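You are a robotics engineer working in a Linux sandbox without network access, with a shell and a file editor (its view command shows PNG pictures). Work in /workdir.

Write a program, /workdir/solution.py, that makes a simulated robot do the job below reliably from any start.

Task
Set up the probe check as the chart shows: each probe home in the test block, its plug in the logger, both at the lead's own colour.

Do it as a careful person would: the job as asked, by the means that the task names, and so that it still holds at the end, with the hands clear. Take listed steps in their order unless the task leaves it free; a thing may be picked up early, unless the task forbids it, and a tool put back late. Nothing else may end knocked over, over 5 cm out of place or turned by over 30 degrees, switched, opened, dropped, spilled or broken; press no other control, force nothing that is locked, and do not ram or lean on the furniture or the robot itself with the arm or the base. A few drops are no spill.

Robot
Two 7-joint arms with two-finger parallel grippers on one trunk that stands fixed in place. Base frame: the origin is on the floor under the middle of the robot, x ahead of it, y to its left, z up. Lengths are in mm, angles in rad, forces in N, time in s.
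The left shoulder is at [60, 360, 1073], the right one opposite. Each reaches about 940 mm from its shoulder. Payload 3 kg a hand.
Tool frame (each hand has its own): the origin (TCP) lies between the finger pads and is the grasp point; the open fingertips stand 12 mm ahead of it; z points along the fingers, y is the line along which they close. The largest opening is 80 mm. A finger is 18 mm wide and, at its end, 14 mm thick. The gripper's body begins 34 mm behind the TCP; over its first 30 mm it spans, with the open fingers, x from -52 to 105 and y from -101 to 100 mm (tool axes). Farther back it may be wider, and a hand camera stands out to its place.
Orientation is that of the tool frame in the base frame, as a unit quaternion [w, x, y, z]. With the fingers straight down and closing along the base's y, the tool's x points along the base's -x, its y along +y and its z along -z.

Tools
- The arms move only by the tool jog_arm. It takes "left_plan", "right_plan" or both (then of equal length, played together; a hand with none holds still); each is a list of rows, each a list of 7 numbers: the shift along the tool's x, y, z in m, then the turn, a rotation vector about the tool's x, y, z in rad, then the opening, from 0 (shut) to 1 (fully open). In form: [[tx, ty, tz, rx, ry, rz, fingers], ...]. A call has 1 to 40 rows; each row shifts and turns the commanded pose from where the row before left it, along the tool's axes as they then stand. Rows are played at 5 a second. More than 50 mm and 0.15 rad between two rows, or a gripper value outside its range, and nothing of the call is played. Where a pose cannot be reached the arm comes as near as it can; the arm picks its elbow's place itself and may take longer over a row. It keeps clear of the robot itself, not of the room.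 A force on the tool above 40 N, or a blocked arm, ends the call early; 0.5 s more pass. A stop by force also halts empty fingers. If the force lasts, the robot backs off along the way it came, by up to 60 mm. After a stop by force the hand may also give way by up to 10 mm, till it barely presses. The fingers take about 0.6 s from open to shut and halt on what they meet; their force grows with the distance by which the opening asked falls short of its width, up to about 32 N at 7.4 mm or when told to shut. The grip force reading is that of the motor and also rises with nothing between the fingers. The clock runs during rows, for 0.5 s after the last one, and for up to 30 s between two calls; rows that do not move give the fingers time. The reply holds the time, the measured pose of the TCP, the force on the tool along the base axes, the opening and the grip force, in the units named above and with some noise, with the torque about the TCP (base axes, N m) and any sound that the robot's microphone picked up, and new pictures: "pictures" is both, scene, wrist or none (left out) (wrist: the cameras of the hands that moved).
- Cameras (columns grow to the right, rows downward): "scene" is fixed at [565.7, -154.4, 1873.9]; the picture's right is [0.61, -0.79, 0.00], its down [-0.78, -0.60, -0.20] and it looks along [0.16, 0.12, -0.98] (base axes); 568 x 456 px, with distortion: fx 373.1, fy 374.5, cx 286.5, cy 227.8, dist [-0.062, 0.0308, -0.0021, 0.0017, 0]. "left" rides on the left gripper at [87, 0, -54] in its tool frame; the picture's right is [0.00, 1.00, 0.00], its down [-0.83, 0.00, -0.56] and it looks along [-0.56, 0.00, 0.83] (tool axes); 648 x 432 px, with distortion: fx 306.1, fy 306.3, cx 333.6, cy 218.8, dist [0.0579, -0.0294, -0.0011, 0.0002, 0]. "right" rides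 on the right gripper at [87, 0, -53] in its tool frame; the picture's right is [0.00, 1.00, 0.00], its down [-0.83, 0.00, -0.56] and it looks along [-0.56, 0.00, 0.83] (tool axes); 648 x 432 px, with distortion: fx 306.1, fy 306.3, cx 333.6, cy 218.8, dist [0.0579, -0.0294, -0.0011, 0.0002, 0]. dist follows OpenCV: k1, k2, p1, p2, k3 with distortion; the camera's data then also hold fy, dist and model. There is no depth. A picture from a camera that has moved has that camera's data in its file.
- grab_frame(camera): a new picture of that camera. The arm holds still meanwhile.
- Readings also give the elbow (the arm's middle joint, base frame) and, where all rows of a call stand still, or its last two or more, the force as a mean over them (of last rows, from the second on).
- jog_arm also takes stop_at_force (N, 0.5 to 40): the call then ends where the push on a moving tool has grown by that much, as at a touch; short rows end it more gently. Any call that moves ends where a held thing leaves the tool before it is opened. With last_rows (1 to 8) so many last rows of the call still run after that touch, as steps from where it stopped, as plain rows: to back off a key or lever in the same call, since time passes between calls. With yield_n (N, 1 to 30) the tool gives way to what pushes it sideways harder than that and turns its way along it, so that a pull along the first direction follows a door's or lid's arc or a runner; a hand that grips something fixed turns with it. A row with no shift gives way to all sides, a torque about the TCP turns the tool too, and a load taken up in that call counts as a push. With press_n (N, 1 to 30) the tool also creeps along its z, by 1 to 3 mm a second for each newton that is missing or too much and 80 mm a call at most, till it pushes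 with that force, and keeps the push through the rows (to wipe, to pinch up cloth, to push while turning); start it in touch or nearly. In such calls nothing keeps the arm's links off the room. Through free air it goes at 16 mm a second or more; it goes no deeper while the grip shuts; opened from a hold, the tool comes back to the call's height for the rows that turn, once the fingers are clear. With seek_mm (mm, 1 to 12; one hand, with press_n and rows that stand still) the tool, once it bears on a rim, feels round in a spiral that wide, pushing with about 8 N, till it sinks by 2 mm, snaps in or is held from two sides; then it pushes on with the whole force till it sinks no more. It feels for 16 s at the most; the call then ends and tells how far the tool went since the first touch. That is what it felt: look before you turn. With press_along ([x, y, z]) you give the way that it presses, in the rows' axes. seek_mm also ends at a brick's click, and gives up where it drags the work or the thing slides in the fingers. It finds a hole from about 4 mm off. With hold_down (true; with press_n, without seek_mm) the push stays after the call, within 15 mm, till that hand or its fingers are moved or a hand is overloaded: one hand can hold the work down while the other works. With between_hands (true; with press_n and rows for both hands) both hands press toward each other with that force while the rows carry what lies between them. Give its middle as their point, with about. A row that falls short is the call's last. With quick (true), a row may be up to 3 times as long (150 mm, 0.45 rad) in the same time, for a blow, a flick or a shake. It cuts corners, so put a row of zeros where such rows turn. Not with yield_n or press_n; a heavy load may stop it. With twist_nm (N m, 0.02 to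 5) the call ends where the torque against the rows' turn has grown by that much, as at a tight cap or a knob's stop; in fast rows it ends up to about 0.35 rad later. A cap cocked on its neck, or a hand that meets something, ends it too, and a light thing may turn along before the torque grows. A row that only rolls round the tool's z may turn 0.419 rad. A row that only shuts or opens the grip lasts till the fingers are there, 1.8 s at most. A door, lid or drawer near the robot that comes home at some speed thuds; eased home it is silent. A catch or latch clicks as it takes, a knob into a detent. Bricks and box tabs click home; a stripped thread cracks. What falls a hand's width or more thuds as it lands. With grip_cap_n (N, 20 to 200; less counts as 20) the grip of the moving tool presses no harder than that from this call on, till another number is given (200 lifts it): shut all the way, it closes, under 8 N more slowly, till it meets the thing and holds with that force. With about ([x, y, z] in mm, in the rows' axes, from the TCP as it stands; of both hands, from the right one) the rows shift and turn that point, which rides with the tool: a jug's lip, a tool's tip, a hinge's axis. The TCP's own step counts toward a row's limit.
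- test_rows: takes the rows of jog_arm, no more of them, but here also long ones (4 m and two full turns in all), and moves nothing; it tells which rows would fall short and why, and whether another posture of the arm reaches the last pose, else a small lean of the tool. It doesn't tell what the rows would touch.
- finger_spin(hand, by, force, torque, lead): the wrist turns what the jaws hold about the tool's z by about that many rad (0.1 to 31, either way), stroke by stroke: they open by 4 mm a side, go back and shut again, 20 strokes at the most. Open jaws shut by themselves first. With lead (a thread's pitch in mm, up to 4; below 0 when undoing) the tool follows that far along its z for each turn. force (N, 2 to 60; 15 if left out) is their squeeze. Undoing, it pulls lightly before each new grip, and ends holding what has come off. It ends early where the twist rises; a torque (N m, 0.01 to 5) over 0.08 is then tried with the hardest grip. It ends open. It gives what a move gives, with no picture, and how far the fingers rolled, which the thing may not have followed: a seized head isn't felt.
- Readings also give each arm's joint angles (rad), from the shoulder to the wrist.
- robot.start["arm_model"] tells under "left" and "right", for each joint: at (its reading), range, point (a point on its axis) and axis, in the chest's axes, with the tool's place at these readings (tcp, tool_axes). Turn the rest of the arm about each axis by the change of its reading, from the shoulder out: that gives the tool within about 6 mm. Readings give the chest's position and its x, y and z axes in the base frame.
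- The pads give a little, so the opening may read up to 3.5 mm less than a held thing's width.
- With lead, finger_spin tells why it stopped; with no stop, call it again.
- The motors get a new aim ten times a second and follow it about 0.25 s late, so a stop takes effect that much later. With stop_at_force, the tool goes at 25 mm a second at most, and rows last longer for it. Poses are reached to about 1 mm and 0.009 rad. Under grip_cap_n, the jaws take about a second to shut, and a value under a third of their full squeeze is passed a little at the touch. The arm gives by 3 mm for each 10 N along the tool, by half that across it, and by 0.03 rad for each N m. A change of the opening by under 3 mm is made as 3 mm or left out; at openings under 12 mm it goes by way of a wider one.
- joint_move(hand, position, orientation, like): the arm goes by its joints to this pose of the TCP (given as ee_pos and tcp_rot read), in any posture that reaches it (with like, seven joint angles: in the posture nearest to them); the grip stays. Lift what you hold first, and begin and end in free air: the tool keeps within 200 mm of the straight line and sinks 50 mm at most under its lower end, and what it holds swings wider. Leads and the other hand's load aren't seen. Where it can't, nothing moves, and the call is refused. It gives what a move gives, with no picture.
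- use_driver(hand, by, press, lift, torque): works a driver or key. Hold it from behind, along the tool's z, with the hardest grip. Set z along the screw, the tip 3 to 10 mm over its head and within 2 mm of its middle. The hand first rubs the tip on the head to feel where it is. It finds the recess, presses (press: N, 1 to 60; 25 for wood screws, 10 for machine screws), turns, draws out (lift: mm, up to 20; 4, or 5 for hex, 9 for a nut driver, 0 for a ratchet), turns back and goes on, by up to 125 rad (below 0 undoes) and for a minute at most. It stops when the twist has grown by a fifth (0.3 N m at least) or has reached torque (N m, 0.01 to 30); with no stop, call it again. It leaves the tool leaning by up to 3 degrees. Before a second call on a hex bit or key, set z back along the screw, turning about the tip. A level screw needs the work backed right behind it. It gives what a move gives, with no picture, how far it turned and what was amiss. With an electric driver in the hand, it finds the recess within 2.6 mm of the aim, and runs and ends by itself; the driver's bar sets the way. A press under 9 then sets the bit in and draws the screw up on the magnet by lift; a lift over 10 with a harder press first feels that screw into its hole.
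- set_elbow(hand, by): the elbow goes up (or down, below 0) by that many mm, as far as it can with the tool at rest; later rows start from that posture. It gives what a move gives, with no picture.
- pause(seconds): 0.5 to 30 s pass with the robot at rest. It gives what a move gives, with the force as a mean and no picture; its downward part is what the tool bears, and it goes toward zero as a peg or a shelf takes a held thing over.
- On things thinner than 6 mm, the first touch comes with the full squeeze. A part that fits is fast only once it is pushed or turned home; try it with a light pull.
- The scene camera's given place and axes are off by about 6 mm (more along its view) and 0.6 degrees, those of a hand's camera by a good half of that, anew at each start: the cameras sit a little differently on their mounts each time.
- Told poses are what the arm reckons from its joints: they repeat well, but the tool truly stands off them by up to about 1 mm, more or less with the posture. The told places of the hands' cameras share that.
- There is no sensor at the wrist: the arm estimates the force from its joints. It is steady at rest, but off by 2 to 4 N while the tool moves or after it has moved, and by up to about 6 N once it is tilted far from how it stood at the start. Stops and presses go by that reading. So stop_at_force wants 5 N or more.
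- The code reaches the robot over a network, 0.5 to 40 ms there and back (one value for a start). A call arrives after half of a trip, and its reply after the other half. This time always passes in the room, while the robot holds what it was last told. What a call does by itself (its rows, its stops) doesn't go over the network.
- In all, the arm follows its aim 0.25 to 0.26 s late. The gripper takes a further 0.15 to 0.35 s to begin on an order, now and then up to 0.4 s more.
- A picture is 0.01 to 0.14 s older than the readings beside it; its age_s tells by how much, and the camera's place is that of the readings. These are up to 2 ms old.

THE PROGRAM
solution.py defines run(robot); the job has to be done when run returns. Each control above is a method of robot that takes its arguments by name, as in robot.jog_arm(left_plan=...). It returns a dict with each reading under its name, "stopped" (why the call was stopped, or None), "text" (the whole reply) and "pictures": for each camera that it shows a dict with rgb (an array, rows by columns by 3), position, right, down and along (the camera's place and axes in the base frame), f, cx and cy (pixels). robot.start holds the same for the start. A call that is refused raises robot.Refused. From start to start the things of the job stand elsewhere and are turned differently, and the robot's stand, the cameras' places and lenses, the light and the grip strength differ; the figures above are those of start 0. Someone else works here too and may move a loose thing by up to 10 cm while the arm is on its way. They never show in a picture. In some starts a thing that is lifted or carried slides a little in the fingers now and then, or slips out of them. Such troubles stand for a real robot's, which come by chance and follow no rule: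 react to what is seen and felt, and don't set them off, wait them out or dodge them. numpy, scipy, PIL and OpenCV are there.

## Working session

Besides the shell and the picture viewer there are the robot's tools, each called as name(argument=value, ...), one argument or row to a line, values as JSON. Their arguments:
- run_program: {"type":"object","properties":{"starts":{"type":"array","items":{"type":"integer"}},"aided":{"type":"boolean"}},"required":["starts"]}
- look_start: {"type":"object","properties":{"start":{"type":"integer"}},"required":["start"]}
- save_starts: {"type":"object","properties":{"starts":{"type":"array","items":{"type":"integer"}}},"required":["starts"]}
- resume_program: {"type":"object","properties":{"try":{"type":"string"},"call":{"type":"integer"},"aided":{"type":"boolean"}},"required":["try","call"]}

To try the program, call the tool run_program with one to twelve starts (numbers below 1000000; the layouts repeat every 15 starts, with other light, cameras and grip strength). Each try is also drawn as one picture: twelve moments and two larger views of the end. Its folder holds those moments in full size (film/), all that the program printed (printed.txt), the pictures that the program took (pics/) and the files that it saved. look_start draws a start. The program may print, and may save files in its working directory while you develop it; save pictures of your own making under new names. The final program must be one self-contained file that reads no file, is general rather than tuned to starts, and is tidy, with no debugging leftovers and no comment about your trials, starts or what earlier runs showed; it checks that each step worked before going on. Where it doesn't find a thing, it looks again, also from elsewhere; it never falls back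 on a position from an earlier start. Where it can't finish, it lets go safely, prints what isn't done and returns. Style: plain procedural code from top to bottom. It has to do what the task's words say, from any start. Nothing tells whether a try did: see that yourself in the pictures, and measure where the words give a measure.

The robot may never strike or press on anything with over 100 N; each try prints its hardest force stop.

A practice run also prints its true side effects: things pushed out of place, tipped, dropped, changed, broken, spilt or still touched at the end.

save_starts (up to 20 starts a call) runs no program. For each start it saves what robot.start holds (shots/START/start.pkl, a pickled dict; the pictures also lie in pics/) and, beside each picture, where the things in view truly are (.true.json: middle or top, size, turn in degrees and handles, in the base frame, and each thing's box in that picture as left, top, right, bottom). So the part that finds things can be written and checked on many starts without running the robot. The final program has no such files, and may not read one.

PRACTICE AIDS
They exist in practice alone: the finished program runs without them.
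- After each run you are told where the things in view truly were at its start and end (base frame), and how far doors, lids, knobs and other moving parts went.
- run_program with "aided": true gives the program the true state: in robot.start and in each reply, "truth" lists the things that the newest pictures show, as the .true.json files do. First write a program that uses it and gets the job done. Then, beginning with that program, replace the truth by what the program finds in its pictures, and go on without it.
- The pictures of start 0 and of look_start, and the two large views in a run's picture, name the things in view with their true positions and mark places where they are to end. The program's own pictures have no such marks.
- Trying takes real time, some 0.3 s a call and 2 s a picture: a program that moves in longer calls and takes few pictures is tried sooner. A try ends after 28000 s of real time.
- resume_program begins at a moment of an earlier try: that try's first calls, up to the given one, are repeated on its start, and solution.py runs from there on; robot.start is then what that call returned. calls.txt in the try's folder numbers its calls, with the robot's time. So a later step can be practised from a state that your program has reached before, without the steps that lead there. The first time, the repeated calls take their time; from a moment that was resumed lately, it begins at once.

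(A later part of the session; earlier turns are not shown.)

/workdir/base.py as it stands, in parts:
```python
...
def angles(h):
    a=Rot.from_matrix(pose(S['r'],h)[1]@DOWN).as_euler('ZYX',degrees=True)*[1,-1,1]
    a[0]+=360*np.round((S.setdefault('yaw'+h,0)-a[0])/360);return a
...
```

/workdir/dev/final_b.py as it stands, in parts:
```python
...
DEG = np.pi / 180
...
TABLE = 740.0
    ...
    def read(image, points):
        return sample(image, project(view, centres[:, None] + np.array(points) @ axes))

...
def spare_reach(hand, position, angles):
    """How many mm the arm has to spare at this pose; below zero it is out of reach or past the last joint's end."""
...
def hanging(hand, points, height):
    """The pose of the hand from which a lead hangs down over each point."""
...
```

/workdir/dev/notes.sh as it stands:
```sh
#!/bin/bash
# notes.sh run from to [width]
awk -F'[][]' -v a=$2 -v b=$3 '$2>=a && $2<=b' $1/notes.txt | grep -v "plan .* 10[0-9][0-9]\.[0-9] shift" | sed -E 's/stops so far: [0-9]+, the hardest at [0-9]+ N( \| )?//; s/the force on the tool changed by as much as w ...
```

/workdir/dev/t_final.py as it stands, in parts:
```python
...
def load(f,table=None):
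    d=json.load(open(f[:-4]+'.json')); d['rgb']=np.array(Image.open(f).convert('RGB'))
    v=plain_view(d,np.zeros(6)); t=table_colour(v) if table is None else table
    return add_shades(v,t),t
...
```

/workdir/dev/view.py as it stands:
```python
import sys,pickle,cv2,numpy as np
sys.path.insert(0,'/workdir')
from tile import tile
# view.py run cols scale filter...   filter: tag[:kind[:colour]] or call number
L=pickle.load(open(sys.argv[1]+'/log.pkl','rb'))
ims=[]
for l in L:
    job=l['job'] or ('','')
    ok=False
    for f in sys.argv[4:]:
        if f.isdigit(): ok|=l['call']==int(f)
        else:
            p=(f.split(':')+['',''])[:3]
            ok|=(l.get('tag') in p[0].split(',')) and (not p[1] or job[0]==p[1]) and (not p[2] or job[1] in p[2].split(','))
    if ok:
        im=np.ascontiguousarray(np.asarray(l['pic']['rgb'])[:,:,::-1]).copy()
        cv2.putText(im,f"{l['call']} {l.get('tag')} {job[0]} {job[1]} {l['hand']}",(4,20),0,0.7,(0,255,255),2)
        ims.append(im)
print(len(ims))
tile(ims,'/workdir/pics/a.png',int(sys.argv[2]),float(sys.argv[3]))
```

```bash
cd /workdir && cp dev/final_b.py solution.py && sed -i 's/^CAP = .*/CAP = 2600/' dev/debug.py && dev/notes.sh runs/032_start117 55 68 200 | grep -v "row (\|hold \[" ; python dev/view.py runs/032_start117 3 0.8 16 17 56 57 58 62 63 67 94 95 96; python - <<'EOF'
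import pickle
L=pickle.load(open('/workdir/runs/032_start117/log.pkl','rb'))
print([(l['call'],l.get('tag'),l['hand']) for l in L if l['call']<110])
EOF
```

```text
[55] r 146.9 [633. -155.8 825.5] [-0.9 11.9 -0.3] err [0.1 0.5 0.2] F [0.4, 0.9, 0.5] o 50.3 
[55] in socket orange probe -1.0 [0. 0.] [650.4 -156.7 762.42] 1.07
[55] ===== probe purple 146.9
[56] r 149.5 [640. -285.4 969.9] [0.4 -11.8 0.3] err [0. -0.4 -0.1] F [0.4, 0.5, 1.9] o 79.9 
[56] plan left 3.6 shift 1.0 slant 0 [-113. 18. 0.] open 25 depth 8.3 room 12 spare 212 True
[56] plan right 3.2 shift 1.0 slant -15 [232. 6. 4.] open 30 depth 8.6 room 14 spare 40 True
[57] r 165.4 [593.4 145.9 839.3] [232.3 6.1 3.9] err [0.1 -0.8 -0.9] F [-1.8, 0.8, -0.1] o 30.3 
[57] hover [592.81 133.91 747.3 -1.96 0.]
[57] plan left 3.7 shift 1.0 slant 15 [-97. 12. 0.] open 30 depth 7.5 room 23 spare 225 True
[57] plan right 3.2 shift 1.0 slant -15 [233. 6. 4.] open 30 depth 8.6 room 14 spare 39 True
[57] crowd 0.0 []
[58] r 169.4 [593. 142.1 816.2] [233.3 6.2 3.9] err [0.1 0.5 0.8] F [-1.2, 1.2, 0.4] o 30.3 
[59] r 170.7 [593.2 136.3 777.4] [232.6 5.8 3.9] err [0.6 -0.5 -0.3] F [0.4, 0.6, 0.5] o 30.3 
[60] r 172.4 [592.5 133.8 755.6] [233.1 5.8 4.4] err [0. -0.3 -0.3] F [0.2, 0.4, 1.1] o 30.3 
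[61] r 174.3 [592.5 133.9 755.6] [233.1 6.2 4.4] err F [0.4, 0.7, 0.1] o 12.2 
[62] r 176.5 [593.2 136.8 815.3] [233.1 6.3 4.4] err [0.6 0.3 -0.1] F [-0.7, 1.5, 0.5] o 12.2 
[62] spot [576. -392. 743.] 2.3
[63] r 182.5 [606.3 137.7 996.8] [194. 14.1 3.3] err [-59.8 -16.1 -243.2] F [0.3, 0.3, 0.2] o 12.2 right hand out of reach, approached as far as the arm can: row 14 (row 14: the arm is stretched; shor
[64] r 190.1 [641.9 -434.6 1239.3] [-7. 19.9 -0.2] err [-0.6 -0.3 -0.7] F [-0.9, 1.1, 0.7] o 12.2 
[65] r 193.8 [569.2 -375.8 1069.8] [-2.4 20. -0.] err [-0. 1.6 -0.2] F [0.7, 0.9, 0.8] o 12.2 
[66] r 197.5 [569.1 -124.7 891.2] [0.4 12.3 0.2] err [-0.7 -0. 1.2] F [0.4, -0.7, 1.6] o 12.2 
[67] r 199.3 [581.6 -123.8 835.7] [-0.9 5.5 0.] err [0.2 0.4 0.] F [-0.3, 2.0, -0.4] o 12.2 
[67] steady [700.69 10.59 803.95] 142 0 28 111.58985767302238
[68] l 204.9 [702.1 18. 812.3] [-0.7 -0. -31.9] err [1.3 1.4 -1.7] F [-0.8, -2.3, 1.6] o 0.0 
8
[(2, None, 'left'), (3, None, 'left'), (4, None, 'left'), (5, None, 'left'), (6, None, 'left'), (7, None, 'left'), (8, None, 'left'), (9, 'survey', 'left'), (10, 'survey', 'left'), (12, None, 'right'), (13, None, 'right'), (14, None, 'right'), (15, None, 'right'), (16, None, 'right'), (17, None, 'right'), (18, 'survey', 'right'), (19, 'survey', 'right'), (20, 'survey', 'right'), (21, 'hover', 'right'), (26, 'lifted', 'right'), (31, 'high', 'right'), (35, 'near', 'right'), (36, 'near', 'right'), (39, 'entered', 'right'), (55, 'socket', 'right'), (56, 'survey', 'right'), (57, 'hover', 'right'), (62, 'lifted', 'right'), (67, 'high', 'right'), (71, 'near', 'right'), (72, 'near', 'right'), (75, 'entered', 'right'), (93, 'socket', 'right'), (95, 'survey', 'left'), (96, 'hover', 'left'), (101, 'lifted', 'left'), (106, 'high', 'left')]
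```

View /workdir/pics/a.png

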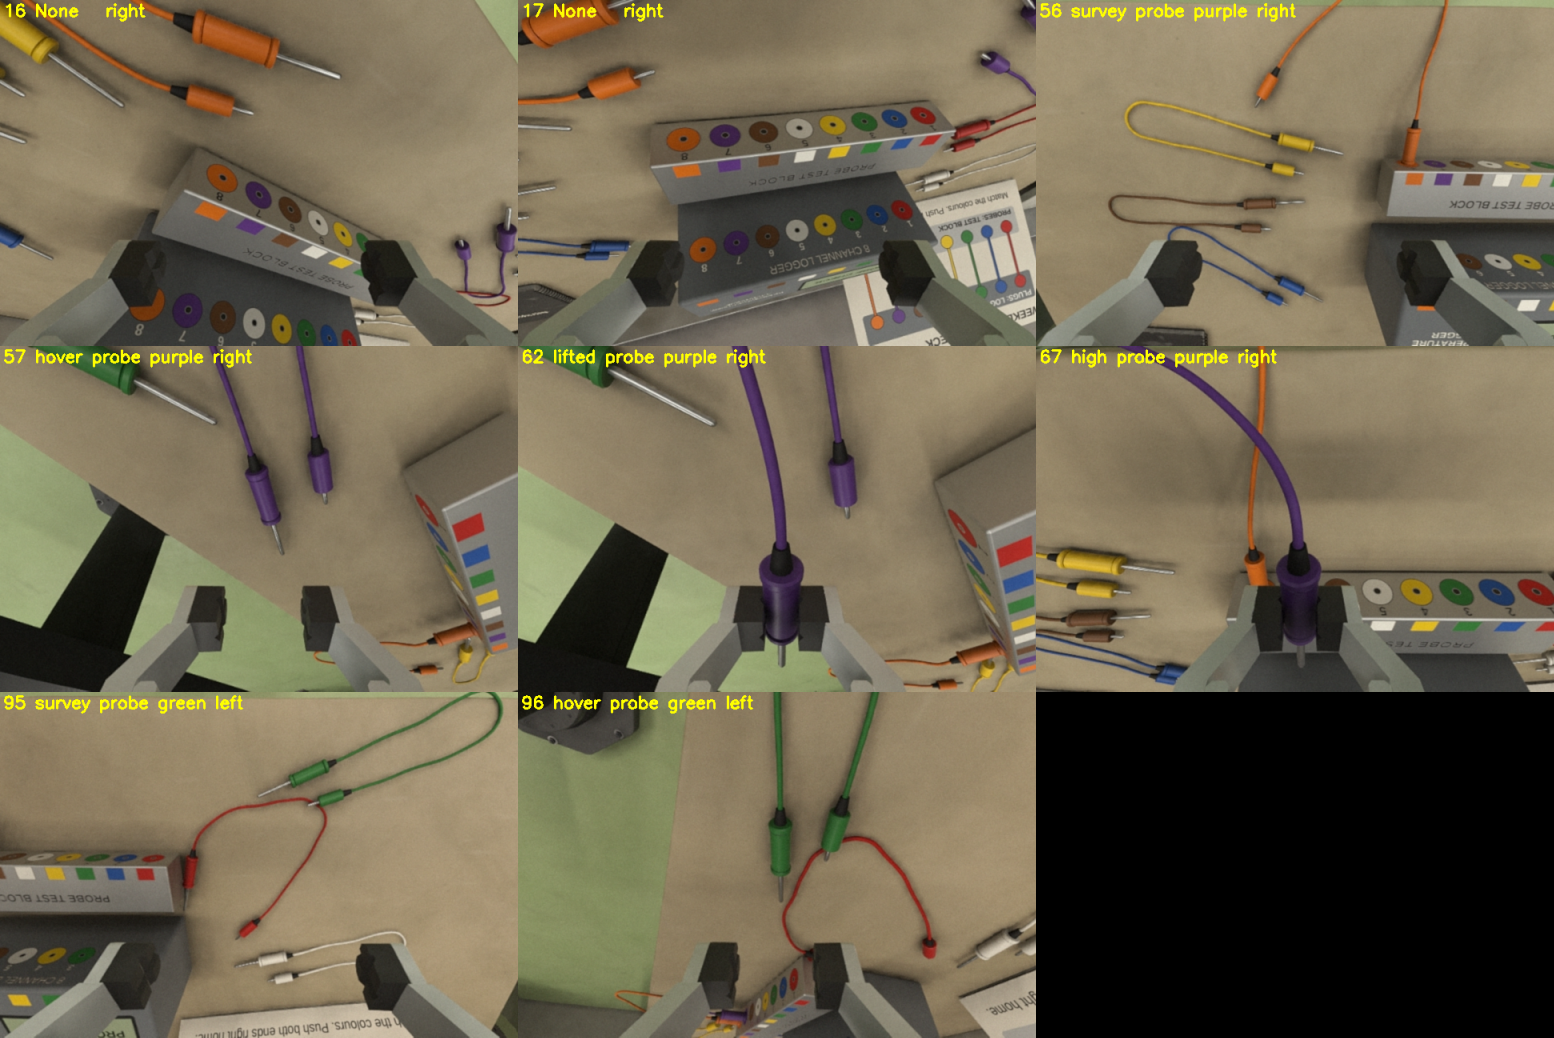

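```bash
cd /workdir && grep -c "out of reach" runs/0{29,31,32}*/notes.txt | tr '\n' ' '; echo; grep -h "out of reach" runs/0{26,29,31,32}*/notes.txt | sed -E 's/ +/ /g' | cut -c1-130; cat > dev/t_hoist.py <<'EOF'
import pickle,glob,sys,numpy as np,re,cv2
src=''.join(open(f'dev/{n}.py').read() for n in('p1_look','p2_move','p3_pick','p4_seat'))
exec('\n'.join(l for l in src.split('\n') if not l.endswith('#DEBUG')))
np.set_printoptions(precision=0,suppress=True,linewidth=200)
def least(hand,path):
    return min(spare_reach(hand,np.array(a[0])+(np.array(b[0])-a[0])*t,np.array(a[1])+(np.array(b[1])-a[1])*t) for a,b in zip(path,path[1:]) for t in np.linspace(0,1,21))
res=[]
for run in sys.argv[1:]:
    try: L=pickle.load(open(run+'/log.pkl','rb'))
    except Exception: continue
    done=set()
    for e in L:
        if e.get('tag')!='lifted' or e['job'][0]!='probe' or e['job'] in done: continue
        done.add(e['job']); hand=e['hand']; position,angles=e['pose']
        pl=[t['centre'] for t in (e['truth'] or []) if t['name']==e['job'][1]+' plug']
        plug=pl[0] if pl else position+[35,25*np.sign(position[1]),0]
        start=np.array([min(plug[0],790),plug[1]])
        a=[(position,angles),([*position[:2],TABLE+130],angles),([min(position[0],760),position[1],TABLE+220],angles)]
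        b=[hanging(hand,start,400),hanging(hand,start,500)]
        old=least(hand,a+b); new=least(hand,a+[(a[-1][0],np.r_[b[0][1][0],angles[1:]])]+b)
        res.append((old,new,run,e['job'][1],hand,position,angles/DEG))
print(len(res))
for r in sorted(res,key=lambda r:min(r[0],r[1]))[:25]: print(round(r[0]),round(r[1]),*r[2:])
EOF
python dev/t_hoist.py runs/032_* runs/031_* runs/029_* runs/026_* runs/025_*
```

```text
runs/029_start78/notes.txt:0 runs/029_start80/notes.txt:0 runs/029_start81/notes.txt:0 runs/029_start84/notes.txt:0 runs/029_start87/notes.txt:1 runs/029_start90/notes.txt:0 runs/031_start102/notes.txt:1 runs/031_start76/notes.txt:0 runs/031_start79/notes.txt:0 runs/031_start81/notes.txt:0 runs/031_start87/notes.txt:14 runs/031_start90/notes.txt:6 runs/032_start106/notes.txt:0 runs/032_start107/notes.txt:0 runs/032_start108/notes.txt:0 runs/032_start109/notes.txt:0 runs/032_start110/notes.txt:0 runs/032_start111/notes.txt:0 runs/032_start114/notes.txt:0 runs/032_start117/notes.txt:1 runs/032_start120/notes.txt:0 runs/032_start87/notes.txt:1 
[63] r 185.0 [605.6 139.1 997.3] [192.4 14.2 2.8] err [ -58.9 -14.9 -242.7] F [0.1, 1.8, -0.7] o 12.2 right hand out of reach, app
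[541] l 1357.1 [750.8 47.2 999.1] [ 0.1 -10. 0. ] err [-9.2 0.4 -0.9] F [2.1, 1.9, 3.7] o 80.0 left hand out of reach, approached 
[581] l 1447.8 [750.4 47.1 999. ] [ 0.2 -10.2 0.1] err [-9.6 0.3 -1. ] F [0.3, 1.7, 0.5] o 79.9 left hand out of reach, approached
[621] l 1549.2 [752.1 48.6 999.7] [ 0.5 -9.9 -0.3] err [-7.9 1.8 -0.3] F [0.2, 4.7, -1.7] o 80.0 left hand out of reach, approache
[662] l 1648.2 [750.9 48.7 997.9] [ 0.3 -10.3 0. ] err [-9.1 1.9 -2.1] F [-0.4, 4.0, -3.9] o 80.0 left hand out of reach, approach
[760] l 1949.3 [752.3 49.9 997.7] [ 0.4 -10.1 -0.4] err [-7.7 3.1 -2.3] F [-1.7, 5.2, -1.9] o 80.0 left hand out of reach, approac
[63] r 206.5 [606. 138.7 996.5] [193.5 14.1 3.2] err [ -58.7 -14.7 -243.5] F [1.4, 1.3, -0.2] o 12.2 right hand out of reach, appr
[63] r 172.3 [605.6 142.2 994. ] [196.8 13.2 3.5] err [ -59.1 -12. -246. ] F [0.3, -0.5, 1.0] o 12.2 right hand out of reach, appr
[63] r 174.5 [605.2 140.1 997.9] [192.8 13.9 3.2] err [ -59.7 -14.1 -242.1] F [1.0, 1.8, 0.1] o 12.2 right hand out of reach, appr
[585] l 1367.0 [736. 16.4 999. ] [ 0. -10.2 0.1] err [-24. 0.6 -1. ] F [-1.0, 1.7, 1.6] o 79.9 left hand out of reach, approached 
[625] l 1457.2 [738. 16.4 999.3] [-0.1 -9.9 -0.4] err [-22. 0.6 -0.7] F [-1.5, 1.6, 1.2] o 79.9 left hand out of reach, approached
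[664] l 1542.8 [737.4 17.4 999.9] [ 0.1 -9.8 -0.1] err [-22.6 1.6 -0.1] F [-1.4, 2.0, 1.1] o 79.9 left hand out of reach, approach
[703] l 1624.2 [ 737.7 17.2 1000.8] [ 0.3 -10. -0.1] err [-22.3 1.4 0.8] F [-2.3, 1.1, 0.8] o 79.6 left hand out of reach, approac
[742] l 1698.1 [ 738.8 17.9 1000.7] [ 0.2 -9.8 -0.2] err [-21.2 2.1 0.7] F [-0.5, 2.0, 2.4] o 79.6 left hand out of reach, approac
[779] l 1769.7 [738.1 17.6 999.5] [ 0.2 -9.9 0.1] err [-21.9 1.8 -0.5] F [0.1, 1.9, 1.6] o 79.6 left hand out of reach, approached
[817] l 1844.9 [737.2 15.7 999.5] [ 0. -9.9 0.1] err [-22.8 -0.1 -0.5] F [-0.8, -0.4, 2.9] o 79.6 left hand out of reach, approach
[854] l 1916.1 [736. 15.3 999.6] [ 0. -10. 0.] err [-24. -0.5 -0.4] F [0.4, 0.4, 1.7] o 79.9 left hand out of reach, approached as
[891] l 1985.2 [ 736.9 15.9 1000.1] [ -0. -10.1 -0.2] err [-23.1 0.1 0.1] F [-1.0, 0.4, 2.8] o 79.9 left hand out of reach, approa
[1044] l 2337.0 [735.5 12.8 998.6] [ -0.1 -10. -0.1] err [-24.5 -0.9 -1.4] F [-0.4, 1.7, -0.2] o 79.9 left hand out of reach, appr
[1081] l 2408.9 [736.1 14.7 999.6] [ 0.4 -9.9 0.1] err [-23.9 1. -0.4] F [-1.3, 1.1, 0.9] o 79.9 left hand out of reach, approache
[1119] l 2488.4 [735.7 14.8 998.7] [ 0. -10.2 0. ] err [-24.3 1.1 -1.3] F [-0.5, 2.3, 2.2] o 79.9 left hand out of reach, approach
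[1156] l 2570.2 [ 736.2 14.1 1000.1] [ 0.3 -10. -0.3] err [-23.8 0.4 0.1] F [-0.6, 2.2, 1.3] o 79.9 left hand out of reach, approa
[596] l 1459.8 [750.6 47.1 998.5] [ -0. -10.1 -0.1] err [-9.4 0.5 -1.5] F [1.0, 2.4, -0.5] o 79.7 left hand out of reach, approach
[636] l 1547.7 [751. 46.8 999.2] [ -0. -10. -0.1] err [-9. 0.2 -0.8] F [3.3, 2.1, 1.6] o 79.7 left hand out of reach, approached a
[675] l 1627.1 [750.5 46.8 999.8] [ 0.1 -10.1 0. ] err [-9.5 0.2 -0.2] F [3.4, 2.3, 2.4] o 79.7 left hand out of reach, approached
[741] l 1782.8 [ 752.4 46.2 1000.9] [-0.3 -9.6 -0.3] err [-7.6 -0.4 0.9] F [2.4, 1.1, 1.3] o 80.0 left hand out of reach, approach
[806] l 1939.8 [750.6 48. 999.4] [ 0. -10.1 0.1] err [-9.4 1.4 -0.6] F [4.0, 1.9, 2.2] o 79.9 left hand out of reach, approached a
[844] l 2024.2 [720.5 -39.3 940.2] [-0. -9.8 -0.3] err [-34.3 0.2 0.2] F [3.3, 0.6, 0.6] o 20.0 left hand out of reach, approached
[63] r 182.5 [606.3 137.7 996.8] [194. 14.1 3.3] err [ -59.8 -16.1 -243.2] F [0.3, 0.3, 0.2] o 12.2 right hand out of reach, appro
[64] r 182.9 [606.6 137.5 996.9] [193.5 14.1 3.4] err [ -58.3 -16.2 -243.1] F [1.7, 0.9, -0.2] o 12.2 right hand out of reach, app
288
-26 39 runs/031_start102 purple right [593. 140. 816.] [233.   6.   4.]
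-24 39 runs/032_start117 purple right [593. 137. 815.] [233.   6.   4.]
-22 40 runs/032_start87 purple right [592. 136. 816.] [233.   6.   4.]
-21 40 runs/031_start87 purple right [592. 137. 815.] [233.   6.   4.]
-21 40 runs/029_start87 purple right [592. 136. 815.] [233.   6.   4.]
-21 40 runs/026_start87 purple right [592. 136. 815.] [233.   6.   4.]
14 14 runs/026_start78 blue right [ 843. -186.  816.] [110.   6.  -4.]
15 15 runs/029_start78 blue right [ 842. -185.  815.] [110.   6.  -4.]
18 18 runs/032_start109 blue right [ 866. -276.  816.] [79. 12. -4.]
19 19 runs/026_start79 blue right [ 866. -275.  816.] [79. 12. -4.]
20 20 runs/032_start110 blue right [ 883. -241.  815.] [68. 24. -4.]
20 20 runs/031_start79 blue right [ 865. -275.  816.] [78. 12. -4.]
20 20 runs/029_start80 blue right [ 881. -245.  815.] [68. 24. -4.]
21 21 runs/032_start117 blue right [ 877. -302.  814.] [55. 18.  0.]
21 21 runs/032_start108 blue right [ 844. -191.  816.] [96. 12. -4.]
21 21 runs/029_start84 blue right [ 858. -266.  816.] [87. 12. -4.]
21 21 runs/031_start87 blue right [ 876. -304.  814.] [55. 18.  0.]
21 21 runs/032_start114 blue right [ 858. -262.  816.] [86. 12. -4.]
21 21 runs/026_start84 blue right [ 859. -266.  816.] [86. 12. -4.]
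22 22 runs/031_start102 blue right [ 875. -303.  814.] [56. 18.  0.]
22 22 runs/026_start80 blue right [ 881. -241.  816.] [67. 24. -4.]
23 23 runs/026_start89 blue right [ 861. -180.  816.] [74. 18. -4.]
23 23 runs/026_start77 white left [858. 246. 814.] [-72.  18.   0.]
23 23 runs/032_start107 white left [858. 247. 815.] [-72.  18.  -0.]
23 23 runs/025_start62 white left [859. 249. 814.] [-72.  18.   0.]
```

```bash
cd /workdir && md5sum solution.py dev/final_b.py && wc -l solution.py && ls runs | tail -30
```

```text
b9555087feeeb19b1d46de5d96fc68cf  solution.py
b9555087feeeb19b1d46de5d96fc68cf  dev/final_b.py
1544 solution.py
030_start99
031_start102
031_start76
031_start79
031_start81
031_start87
031_start90
032_start106
032_start107
032_start108
032_start109
032_start110
032_start111
032_start114
032_start117
032_start120
032_start87
033_start121
033_start122
033_start123
033_start124
033_start125
033_start126
033_start127
033_start130
033_start131
033_start133
033_start134
033_start135
034_start130
```

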